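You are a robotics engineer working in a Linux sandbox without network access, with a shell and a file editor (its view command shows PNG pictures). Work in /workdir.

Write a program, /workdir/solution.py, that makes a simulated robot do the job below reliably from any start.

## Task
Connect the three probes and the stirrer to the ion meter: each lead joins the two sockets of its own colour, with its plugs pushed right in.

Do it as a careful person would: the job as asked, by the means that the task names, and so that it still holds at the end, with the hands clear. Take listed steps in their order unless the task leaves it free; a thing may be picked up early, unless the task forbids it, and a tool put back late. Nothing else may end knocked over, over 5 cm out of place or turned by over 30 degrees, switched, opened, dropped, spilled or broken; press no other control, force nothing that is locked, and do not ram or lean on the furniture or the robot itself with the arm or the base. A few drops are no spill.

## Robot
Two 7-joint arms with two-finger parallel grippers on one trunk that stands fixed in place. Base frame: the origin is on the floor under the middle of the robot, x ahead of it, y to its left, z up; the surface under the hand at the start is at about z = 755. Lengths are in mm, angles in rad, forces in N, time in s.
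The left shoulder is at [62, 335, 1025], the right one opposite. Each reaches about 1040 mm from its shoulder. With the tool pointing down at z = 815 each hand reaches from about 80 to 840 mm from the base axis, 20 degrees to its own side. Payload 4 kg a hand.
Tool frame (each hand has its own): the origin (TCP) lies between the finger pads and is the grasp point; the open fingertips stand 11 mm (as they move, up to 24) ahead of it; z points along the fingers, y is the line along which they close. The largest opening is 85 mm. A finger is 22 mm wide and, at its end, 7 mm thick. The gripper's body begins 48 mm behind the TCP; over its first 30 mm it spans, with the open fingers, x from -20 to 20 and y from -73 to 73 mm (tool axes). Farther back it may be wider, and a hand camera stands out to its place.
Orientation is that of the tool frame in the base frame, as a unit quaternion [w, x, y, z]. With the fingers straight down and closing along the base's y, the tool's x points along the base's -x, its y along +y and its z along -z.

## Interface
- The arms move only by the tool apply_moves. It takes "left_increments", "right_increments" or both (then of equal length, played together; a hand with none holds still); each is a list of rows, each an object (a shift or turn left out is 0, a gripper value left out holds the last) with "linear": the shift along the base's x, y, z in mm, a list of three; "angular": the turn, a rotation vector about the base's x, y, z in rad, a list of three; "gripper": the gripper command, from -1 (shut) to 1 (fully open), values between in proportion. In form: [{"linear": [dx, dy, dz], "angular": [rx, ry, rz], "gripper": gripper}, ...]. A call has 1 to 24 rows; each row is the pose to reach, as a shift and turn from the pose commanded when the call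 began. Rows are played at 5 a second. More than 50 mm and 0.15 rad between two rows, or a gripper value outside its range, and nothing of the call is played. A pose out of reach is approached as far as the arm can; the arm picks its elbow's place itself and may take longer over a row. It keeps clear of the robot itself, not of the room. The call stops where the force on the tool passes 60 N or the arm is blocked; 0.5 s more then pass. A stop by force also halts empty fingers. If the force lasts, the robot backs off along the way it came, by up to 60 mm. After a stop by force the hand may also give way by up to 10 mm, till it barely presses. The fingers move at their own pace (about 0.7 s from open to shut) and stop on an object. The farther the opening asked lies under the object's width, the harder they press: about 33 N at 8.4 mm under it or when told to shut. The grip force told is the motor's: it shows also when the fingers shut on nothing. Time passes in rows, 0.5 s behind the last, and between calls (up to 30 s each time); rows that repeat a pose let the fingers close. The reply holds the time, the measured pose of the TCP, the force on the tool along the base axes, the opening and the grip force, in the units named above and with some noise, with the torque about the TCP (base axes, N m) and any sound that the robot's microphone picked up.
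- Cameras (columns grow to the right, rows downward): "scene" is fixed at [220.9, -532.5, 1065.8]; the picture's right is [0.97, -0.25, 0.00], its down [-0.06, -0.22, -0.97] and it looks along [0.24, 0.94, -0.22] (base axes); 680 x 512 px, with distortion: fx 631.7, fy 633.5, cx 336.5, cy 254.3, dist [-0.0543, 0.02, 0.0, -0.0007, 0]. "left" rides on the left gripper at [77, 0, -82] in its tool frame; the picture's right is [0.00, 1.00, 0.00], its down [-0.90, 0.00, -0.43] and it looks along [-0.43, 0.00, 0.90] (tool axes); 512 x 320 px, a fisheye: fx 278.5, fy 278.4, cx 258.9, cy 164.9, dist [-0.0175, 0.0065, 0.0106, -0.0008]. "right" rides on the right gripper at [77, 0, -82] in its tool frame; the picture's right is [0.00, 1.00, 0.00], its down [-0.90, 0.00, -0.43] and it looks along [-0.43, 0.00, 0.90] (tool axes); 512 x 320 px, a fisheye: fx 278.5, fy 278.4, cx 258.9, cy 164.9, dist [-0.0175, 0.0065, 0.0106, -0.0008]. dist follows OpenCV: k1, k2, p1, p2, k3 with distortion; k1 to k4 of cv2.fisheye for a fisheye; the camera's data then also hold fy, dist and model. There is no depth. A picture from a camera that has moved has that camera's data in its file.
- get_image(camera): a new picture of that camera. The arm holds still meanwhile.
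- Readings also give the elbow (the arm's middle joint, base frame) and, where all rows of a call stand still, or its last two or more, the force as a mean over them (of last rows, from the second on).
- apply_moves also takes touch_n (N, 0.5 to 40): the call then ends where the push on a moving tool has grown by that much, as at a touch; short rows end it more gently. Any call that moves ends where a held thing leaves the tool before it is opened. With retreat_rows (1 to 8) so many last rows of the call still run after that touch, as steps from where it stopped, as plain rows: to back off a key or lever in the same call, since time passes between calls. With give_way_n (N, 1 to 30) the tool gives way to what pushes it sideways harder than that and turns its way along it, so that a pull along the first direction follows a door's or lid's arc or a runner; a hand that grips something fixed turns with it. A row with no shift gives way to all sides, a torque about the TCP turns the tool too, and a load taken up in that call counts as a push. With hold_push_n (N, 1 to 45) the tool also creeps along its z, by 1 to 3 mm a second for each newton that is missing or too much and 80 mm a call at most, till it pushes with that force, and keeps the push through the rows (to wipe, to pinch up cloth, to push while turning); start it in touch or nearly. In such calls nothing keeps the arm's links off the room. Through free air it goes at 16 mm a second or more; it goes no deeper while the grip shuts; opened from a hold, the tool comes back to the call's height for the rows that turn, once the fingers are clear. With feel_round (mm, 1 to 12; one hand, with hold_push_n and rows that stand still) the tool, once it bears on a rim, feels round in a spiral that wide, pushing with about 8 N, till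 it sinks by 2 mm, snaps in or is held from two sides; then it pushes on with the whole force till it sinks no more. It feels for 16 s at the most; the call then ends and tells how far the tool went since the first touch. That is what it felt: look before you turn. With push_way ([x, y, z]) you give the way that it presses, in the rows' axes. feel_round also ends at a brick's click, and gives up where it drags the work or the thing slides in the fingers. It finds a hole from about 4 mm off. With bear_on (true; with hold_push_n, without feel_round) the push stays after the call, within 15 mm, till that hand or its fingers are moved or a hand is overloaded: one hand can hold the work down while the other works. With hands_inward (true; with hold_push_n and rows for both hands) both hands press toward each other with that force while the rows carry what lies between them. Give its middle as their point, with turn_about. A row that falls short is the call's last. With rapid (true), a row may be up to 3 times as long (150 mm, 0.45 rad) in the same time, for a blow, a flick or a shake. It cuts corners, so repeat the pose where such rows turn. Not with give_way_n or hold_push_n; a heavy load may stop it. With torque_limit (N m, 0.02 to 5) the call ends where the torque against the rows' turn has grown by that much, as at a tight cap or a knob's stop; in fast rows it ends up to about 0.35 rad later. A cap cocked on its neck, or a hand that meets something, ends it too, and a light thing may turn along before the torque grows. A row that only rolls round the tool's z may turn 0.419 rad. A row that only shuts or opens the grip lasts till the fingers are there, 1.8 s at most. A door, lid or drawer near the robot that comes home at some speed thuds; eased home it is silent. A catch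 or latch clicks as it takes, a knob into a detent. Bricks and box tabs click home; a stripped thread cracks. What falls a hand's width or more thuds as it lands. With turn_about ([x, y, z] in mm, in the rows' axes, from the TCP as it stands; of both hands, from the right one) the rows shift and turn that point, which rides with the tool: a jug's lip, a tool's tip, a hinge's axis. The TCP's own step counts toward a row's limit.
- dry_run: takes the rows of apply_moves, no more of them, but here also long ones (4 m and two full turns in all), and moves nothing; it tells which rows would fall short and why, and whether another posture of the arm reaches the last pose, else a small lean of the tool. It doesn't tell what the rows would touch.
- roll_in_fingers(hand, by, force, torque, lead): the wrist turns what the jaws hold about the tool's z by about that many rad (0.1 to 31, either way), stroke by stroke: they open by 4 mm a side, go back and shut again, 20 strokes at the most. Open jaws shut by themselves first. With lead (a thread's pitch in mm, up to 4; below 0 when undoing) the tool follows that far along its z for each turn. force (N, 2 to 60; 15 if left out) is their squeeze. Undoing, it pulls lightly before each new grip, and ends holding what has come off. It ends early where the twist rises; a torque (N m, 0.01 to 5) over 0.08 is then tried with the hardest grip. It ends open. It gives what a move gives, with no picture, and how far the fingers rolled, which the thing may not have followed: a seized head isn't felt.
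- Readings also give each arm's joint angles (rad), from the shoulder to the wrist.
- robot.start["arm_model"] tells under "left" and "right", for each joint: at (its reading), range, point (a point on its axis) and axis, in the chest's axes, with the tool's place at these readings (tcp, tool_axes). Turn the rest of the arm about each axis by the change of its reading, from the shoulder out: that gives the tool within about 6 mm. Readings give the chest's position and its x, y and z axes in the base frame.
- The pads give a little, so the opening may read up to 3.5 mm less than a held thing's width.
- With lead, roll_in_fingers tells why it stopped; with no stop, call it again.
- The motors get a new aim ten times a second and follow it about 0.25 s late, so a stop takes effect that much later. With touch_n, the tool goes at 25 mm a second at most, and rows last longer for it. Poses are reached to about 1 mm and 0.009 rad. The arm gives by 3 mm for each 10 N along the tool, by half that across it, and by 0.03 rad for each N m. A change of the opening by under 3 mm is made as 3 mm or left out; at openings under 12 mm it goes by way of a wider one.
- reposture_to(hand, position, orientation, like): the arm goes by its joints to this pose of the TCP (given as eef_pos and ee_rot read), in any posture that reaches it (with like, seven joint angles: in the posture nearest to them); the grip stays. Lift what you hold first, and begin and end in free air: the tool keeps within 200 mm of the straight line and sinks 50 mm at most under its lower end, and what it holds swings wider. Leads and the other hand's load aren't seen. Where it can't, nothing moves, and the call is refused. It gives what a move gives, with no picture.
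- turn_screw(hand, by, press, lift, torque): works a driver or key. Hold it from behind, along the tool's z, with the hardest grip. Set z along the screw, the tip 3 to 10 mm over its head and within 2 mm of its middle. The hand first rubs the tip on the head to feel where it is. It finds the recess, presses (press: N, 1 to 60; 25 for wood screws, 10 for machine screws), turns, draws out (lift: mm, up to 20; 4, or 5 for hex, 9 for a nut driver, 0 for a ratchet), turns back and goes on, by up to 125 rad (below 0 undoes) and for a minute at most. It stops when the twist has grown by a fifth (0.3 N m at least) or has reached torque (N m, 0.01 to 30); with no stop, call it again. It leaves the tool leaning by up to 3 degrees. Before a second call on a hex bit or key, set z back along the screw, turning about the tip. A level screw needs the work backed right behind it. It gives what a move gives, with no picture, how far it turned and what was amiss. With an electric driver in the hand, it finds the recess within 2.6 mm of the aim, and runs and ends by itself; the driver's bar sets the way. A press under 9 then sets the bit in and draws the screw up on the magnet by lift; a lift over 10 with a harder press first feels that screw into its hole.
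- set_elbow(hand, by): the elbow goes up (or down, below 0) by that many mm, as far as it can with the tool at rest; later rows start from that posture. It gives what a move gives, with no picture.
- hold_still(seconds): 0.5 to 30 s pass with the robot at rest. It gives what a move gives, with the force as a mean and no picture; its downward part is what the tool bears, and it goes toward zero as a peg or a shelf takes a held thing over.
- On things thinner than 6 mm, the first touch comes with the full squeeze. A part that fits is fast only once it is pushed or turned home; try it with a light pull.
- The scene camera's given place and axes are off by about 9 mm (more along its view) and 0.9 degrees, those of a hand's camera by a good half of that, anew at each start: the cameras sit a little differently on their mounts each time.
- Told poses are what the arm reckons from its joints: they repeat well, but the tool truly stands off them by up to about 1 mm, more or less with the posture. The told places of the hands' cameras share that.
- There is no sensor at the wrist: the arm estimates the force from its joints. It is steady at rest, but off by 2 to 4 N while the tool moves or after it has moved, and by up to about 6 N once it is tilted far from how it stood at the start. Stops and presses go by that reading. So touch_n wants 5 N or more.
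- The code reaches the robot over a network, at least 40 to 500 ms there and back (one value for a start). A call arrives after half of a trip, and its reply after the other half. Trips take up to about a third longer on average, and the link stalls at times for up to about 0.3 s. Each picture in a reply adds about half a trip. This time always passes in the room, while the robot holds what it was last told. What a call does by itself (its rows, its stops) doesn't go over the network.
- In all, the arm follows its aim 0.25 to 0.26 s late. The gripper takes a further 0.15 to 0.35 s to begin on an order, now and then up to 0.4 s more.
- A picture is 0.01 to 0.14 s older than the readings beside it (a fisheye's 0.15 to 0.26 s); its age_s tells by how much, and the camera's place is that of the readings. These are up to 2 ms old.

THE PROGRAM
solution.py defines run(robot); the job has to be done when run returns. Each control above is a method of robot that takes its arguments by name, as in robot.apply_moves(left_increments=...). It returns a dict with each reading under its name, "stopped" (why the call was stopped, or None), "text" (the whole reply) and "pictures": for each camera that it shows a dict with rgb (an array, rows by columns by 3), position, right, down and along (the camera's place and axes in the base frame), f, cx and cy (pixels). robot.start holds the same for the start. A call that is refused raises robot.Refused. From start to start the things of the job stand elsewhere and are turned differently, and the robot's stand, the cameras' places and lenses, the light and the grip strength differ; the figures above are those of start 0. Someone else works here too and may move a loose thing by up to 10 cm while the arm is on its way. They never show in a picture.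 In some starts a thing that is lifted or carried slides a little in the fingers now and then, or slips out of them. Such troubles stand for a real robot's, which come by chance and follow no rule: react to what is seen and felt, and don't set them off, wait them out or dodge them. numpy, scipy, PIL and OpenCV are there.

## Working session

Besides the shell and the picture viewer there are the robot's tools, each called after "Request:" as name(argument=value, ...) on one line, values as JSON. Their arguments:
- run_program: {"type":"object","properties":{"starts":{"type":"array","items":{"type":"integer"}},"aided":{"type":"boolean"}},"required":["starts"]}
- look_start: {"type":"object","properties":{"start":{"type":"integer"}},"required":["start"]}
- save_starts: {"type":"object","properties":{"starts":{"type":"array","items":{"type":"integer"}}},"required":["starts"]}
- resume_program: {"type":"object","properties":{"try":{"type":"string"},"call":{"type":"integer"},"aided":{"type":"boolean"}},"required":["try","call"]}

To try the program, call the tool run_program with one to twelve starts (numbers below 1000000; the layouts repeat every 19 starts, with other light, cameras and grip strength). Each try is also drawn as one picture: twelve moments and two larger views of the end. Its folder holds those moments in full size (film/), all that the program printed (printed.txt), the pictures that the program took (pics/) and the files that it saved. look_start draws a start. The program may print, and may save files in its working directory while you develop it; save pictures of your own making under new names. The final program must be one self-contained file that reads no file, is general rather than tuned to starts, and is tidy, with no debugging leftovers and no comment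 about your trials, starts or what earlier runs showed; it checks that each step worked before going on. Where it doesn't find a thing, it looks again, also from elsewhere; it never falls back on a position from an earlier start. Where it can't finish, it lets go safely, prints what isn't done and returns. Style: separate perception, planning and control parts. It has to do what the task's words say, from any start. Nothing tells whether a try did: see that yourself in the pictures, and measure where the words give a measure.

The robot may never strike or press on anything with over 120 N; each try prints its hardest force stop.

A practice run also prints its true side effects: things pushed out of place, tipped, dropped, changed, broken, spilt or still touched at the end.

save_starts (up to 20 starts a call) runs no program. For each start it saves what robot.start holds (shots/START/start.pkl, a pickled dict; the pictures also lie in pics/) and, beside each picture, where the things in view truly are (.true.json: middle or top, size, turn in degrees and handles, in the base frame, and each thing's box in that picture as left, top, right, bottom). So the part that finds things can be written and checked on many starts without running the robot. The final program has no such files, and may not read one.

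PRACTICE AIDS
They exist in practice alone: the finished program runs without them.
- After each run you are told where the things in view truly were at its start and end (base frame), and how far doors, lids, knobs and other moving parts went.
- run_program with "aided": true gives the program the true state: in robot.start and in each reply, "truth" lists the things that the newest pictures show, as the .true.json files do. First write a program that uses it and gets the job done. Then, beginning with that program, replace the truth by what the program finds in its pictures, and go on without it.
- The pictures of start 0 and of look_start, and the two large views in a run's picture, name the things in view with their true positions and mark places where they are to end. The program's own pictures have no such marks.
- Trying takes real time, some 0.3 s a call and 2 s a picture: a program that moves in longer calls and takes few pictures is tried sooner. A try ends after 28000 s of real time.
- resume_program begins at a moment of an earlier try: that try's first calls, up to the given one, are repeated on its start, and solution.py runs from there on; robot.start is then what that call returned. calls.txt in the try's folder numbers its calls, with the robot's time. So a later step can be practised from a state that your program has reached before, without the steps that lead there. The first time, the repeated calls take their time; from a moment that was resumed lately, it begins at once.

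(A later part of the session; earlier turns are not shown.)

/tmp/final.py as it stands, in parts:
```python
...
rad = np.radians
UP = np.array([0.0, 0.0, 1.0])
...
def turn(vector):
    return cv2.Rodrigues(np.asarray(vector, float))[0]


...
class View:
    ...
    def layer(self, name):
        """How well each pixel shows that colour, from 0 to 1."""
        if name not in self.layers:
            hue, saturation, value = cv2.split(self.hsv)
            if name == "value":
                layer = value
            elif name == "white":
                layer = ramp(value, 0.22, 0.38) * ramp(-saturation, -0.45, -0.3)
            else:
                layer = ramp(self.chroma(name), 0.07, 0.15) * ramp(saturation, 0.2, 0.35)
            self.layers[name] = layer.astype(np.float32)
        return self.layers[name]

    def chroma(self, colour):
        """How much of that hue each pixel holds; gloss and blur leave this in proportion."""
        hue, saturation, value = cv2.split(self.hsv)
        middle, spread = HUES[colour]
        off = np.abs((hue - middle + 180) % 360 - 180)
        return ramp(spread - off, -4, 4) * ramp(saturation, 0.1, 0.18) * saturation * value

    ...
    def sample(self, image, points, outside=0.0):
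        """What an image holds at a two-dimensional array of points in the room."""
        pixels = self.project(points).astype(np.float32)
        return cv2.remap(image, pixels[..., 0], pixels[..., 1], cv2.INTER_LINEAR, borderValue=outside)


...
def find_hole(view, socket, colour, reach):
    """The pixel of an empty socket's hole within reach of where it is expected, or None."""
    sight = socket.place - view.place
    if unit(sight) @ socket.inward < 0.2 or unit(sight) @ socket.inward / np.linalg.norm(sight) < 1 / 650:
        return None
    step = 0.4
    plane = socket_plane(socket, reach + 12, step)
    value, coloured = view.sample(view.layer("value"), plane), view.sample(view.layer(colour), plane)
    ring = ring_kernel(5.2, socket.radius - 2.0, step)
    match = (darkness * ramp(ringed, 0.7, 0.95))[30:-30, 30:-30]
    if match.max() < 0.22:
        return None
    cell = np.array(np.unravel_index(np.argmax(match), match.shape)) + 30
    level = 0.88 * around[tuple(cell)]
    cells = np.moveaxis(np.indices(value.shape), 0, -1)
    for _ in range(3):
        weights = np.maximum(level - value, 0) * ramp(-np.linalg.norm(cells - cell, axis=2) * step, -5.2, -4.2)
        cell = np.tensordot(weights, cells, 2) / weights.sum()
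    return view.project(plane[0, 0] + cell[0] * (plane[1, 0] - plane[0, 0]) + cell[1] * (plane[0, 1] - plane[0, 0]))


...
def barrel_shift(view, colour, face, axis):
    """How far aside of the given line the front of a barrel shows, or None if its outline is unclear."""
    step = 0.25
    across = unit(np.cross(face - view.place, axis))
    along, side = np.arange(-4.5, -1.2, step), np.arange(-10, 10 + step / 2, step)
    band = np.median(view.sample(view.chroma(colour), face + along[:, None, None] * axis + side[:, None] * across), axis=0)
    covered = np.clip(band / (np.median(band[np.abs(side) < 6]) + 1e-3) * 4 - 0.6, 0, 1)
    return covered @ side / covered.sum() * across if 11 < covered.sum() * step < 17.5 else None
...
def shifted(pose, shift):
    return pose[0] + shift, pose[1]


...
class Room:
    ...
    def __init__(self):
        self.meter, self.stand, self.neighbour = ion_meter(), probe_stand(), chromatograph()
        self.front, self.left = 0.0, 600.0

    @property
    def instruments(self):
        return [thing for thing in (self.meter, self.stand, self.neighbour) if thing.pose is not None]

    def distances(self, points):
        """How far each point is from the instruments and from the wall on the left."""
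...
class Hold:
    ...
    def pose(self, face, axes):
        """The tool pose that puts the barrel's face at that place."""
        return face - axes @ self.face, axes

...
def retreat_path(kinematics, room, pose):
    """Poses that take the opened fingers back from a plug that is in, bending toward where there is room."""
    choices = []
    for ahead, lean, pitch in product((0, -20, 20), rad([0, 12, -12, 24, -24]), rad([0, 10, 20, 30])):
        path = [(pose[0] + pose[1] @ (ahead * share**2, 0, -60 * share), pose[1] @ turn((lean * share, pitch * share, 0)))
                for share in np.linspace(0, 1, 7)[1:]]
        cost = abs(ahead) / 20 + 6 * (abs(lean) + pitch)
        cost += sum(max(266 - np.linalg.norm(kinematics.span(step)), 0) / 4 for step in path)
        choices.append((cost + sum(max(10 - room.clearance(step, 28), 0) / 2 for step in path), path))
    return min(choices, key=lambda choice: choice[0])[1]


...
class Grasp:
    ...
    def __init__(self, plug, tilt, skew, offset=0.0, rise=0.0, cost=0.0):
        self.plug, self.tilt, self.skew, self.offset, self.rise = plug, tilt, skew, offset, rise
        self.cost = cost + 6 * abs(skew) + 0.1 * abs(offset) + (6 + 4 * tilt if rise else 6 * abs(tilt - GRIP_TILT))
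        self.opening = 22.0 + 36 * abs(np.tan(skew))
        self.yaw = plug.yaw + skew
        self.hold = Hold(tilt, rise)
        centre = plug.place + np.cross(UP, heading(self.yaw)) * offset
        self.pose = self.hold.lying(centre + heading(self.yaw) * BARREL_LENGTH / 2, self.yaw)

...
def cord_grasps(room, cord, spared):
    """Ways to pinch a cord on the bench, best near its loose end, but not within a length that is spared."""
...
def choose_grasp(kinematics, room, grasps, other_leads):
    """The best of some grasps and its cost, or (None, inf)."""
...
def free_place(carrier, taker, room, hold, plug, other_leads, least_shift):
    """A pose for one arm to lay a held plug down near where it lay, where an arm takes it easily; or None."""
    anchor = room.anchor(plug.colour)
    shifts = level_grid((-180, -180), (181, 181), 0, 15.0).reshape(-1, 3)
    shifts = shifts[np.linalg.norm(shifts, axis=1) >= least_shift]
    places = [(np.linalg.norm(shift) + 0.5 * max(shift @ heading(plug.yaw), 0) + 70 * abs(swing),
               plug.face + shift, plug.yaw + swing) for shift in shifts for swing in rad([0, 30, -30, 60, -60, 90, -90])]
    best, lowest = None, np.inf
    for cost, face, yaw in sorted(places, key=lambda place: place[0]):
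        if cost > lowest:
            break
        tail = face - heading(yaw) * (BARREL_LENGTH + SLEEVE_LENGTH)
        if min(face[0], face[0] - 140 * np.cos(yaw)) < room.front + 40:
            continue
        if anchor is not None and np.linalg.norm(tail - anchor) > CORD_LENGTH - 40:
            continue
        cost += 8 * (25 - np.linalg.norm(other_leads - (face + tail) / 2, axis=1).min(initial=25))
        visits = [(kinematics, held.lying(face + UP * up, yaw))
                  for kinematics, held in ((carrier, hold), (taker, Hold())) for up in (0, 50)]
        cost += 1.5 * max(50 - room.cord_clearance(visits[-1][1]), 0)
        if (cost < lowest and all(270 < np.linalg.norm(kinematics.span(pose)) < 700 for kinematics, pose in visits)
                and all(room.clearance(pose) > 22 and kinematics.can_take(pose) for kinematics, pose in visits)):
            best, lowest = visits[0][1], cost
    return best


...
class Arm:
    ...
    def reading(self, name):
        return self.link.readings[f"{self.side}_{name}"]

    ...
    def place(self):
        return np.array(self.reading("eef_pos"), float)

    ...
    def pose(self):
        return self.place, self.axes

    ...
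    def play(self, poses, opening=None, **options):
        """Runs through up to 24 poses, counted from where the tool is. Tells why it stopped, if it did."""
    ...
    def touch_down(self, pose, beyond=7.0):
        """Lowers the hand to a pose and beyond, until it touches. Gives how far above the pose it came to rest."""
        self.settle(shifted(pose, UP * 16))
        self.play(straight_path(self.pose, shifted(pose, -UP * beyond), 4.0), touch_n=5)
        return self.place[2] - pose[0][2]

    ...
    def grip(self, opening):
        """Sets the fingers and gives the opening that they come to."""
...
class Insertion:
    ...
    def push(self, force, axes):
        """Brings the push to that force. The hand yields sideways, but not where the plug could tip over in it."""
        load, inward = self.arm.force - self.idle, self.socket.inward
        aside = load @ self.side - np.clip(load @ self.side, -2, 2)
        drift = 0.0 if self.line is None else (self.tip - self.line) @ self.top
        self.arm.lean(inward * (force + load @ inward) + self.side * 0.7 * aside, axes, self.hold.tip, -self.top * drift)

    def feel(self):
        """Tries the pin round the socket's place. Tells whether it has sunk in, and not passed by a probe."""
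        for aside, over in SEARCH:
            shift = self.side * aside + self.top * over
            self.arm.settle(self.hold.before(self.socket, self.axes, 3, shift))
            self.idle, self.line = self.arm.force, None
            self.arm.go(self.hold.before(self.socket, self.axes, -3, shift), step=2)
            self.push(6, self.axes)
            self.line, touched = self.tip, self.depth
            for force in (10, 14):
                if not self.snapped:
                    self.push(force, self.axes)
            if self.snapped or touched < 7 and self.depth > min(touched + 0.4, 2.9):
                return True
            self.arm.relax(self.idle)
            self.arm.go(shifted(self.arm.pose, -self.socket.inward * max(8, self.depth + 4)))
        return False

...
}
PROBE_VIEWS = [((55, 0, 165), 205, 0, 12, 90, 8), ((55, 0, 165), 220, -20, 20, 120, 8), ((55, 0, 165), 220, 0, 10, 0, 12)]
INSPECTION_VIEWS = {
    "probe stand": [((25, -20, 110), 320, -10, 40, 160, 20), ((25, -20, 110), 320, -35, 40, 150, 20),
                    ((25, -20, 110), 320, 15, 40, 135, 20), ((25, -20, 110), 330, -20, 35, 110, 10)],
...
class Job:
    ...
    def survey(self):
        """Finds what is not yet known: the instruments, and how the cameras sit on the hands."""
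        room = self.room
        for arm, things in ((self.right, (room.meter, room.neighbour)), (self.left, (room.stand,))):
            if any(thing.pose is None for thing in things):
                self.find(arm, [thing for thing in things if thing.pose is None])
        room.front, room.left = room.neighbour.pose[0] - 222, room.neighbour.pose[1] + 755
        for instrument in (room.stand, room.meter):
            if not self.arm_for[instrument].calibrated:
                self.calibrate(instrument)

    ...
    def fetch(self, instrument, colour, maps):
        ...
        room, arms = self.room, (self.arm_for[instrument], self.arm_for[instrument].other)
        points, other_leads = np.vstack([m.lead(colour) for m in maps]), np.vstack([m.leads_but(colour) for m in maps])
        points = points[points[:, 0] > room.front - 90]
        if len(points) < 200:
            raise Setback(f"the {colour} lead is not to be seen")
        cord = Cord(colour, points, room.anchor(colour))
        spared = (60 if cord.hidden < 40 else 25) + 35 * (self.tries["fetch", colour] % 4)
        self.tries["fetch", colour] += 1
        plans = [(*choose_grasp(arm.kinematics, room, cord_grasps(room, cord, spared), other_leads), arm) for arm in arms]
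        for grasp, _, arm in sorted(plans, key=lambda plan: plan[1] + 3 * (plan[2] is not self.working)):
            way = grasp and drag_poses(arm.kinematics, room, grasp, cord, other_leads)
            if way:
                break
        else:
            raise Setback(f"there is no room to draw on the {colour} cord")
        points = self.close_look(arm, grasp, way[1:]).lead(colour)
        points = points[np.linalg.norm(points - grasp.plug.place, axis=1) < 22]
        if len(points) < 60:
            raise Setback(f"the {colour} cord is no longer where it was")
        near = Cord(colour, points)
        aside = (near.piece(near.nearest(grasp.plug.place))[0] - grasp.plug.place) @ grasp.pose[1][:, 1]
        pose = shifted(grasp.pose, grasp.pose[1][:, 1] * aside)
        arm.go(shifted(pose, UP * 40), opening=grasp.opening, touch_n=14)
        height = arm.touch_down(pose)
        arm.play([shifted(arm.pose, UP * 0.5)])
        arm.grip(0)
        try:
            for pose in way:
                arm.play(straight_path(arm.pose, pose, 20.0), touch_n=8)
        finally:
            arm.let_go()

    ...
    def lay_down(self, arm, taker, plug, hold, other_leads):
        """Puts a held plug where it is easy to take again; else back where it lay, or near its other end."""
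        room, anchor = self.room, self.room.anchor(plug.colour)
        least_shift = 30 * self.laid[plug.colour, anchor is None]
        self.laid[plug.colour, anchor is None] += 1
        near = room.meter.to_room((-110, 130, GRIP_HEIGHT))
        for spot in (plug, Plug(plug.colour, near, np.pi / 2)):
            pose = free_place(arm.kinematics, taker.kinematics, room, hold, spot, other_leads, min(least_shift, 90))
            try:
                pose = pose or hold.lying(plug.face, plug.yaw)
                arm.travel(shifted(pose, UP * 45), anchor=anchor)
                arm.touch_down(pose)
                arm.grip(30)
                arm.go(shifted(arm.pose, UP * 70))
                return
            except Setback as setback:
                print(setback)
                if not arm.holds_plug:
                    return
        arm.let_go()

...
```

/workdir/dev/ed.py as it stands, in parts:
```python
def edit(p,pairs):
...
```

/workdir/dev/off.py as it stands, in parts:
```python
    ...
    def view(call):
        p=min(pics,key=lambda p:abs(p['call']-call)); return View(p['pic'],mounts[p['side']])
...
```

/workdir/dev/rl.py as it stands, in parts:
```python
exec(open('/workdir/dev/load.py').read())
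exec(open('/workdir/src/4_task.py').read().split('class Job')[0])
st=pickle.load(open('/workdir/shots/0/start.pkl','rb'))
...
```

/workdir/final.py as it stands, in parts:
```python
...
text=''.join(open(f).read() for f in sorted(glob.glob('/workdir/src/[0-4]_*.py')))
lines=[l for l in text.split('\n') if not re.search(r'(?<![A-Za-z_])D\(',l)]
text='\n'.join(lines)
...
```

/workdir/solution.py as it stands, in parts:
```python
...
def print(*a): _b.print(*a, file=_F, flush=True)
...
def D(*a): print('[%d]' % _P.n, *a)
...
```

```bash
cd /workdir && sed -i 's/(?<!\[A-Za-z_\])D/(?<![A-Za-z0-9_])D/' final.py && cat > /tmp/e.py <<'EOF'
exec(open('/workdir/dev/ed.py').read())
edit('/workdir/src/1_perception.py',[
('''            hue, saturation, value = cv2.split(self.hsv)
            if name == "value":''','''            _, saturation, value = cv2.split(self.hsv)
            if name == "value":'''),
('''    band = np.median(view.sample(view.chroma(colour), face + along[:, None, None] * axis + side[:, None] * across), axis=0)
''','''    strip = face + along[:, None, None] * axis + side[:, None] * across
    band = np.median(view.sample(view.chroma(colour), strip), axis=0)
'''),
('''np.tensordot(weights, cells, 2) / weights.sum()''','''np.tensordot(weights, cells, 2) / (weights.sum() + 1e-9)'''),
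])
edit('/workdir/src/2_planning.py',[
('''        path = [(pose[0] + pose[1] @ (ahead * share**2, 0, -60 * share), pose[1] @ turn((lean * share, pitch * share, 0)))
                for share in np.linspace(0, 1, 7)[1:]]
''','''        path = [(pose[0] + pose[1] @ (ahead * t**2, 0, -60 * t), pose[1] @ turn((lean * t, pitch * t, 0)))
                for t in np.linspace(0, 1, 7)[1:]]
'''),
('''               plug.face + shift, plug.yaw + swing) for shift in shifts for swing in rad([0, 30, -30, 60, -60, 90, -90])]
''','''               plug.face + shift, plug.yaw + swing)
              for shift, swing in product(shifts, rad([0, 30, -30, 60, -60, 90, -90]))]
'''),
('''        self.plug, self.tilt, self.skew, self.offset, self.rise = plug, tilt, skew, offset, rise
''','''        self.plug, self.tilt, self.rise = plug, tilt, rise
        self.skew, self.offset = skew, offset  # D(
'''),
('''        self.front, self.left = 0.0, 600.0

''','''        self.front, self.left = 0.0, 600.0

    def fix_bounds(self):
        """Sets the x of the bench's front edge and the y of the wall by the chromatograph that is built in there."""
        self.front, self.left = self.neighbour.pose[:2] + (-222, 755)

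'''),
])
edit('/workdir/src/3_control.py',[
('''        aside = load @ self.side - np.clip(load @ self.side, -2, 2)
''','''        aside = 0.7 * (load @ self.side - np.clip(load @ self.side, -2, 2))
'''),
('self.side * 0.7 * aside','self.side * aside'),
])
edit('/workdir/src/4_task.py',[
('''PROBE_VIEWS = [((55, 0, 165), 205, 0, 12, 90, 8), ((55, 0, 165), 220, -20, 20, 120, 8), ((55, 0, 165), 220, 0, 10, 0, 12)]
''','''PROBE_VIEWS = [((55, 0, 165), 205, 0, 12, 90, 8), ((55, 0, 165), 220, -20, 20, 120, 8),
               ((55, 0, 165), 220, 0, 10, 0, 12)]
'''),
('''        room.front, room.left = room.neighbour.pose[0] - 222, room.neighbour.pose[1] + 755
''','''        room.fix_bounds()
'''),
('''        plans = [(*choose_grasp(arm.kinematics, room, cord_grasps(room, cord, spared), other_leads), arm) for arm in arms]
''','''        grasps = list(cord_grasps(room, cord, spared))
        plans = [(*choose_grasp(arm.kinematics, room, grasps, other_leads), arm) for arm in arms]
'''),
('''        height = arm.touch_down(pose)
        arm.play([shifted(arm.pose, UP * 0.5)])
        arm.grip(0)
        D('   aside %.1f height %.1f' % (aside, height), 'opening', arm.reading('opening'))
''','''        arm.touch_down(pose)
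        arm.play([shifted(arm.pose, UP * 0.5)])
        arm.grip(0)
        D('   aside %.1f height %.1f' % (aside, arm.place[2] - pose[0][2]), 'opening', arm.reading('opening'))
'''),
('''            except Setback as setback:
                print(setback)
                if setback.__context__''','''            except (Setback, ValueError) as setback:
                print(setback)
                if not isinstance(setback, Setback): D(_tb.format_exc())
                if setback.__context__'''),
])
EOF
python3 /tmp/e.py; python3 final.py /tmp/final.py; ./build.sh; cp solution.py dev/solution_025.py; python3 -c "
for s in (48213,731902,120457,999331,560011,23777,314159,271828,867530,405060,77001,650123): print(s,s%19,end='; ')"
```

```text
used once: []
attrs never read: set()
1814 lines
48213 10; 731902 3; 120457 16; 999331 7; 560011 5; 23777 8; 314159 13; 271828 14; 867530 9; 405060 18; 77001 13; 650123 0; 
```

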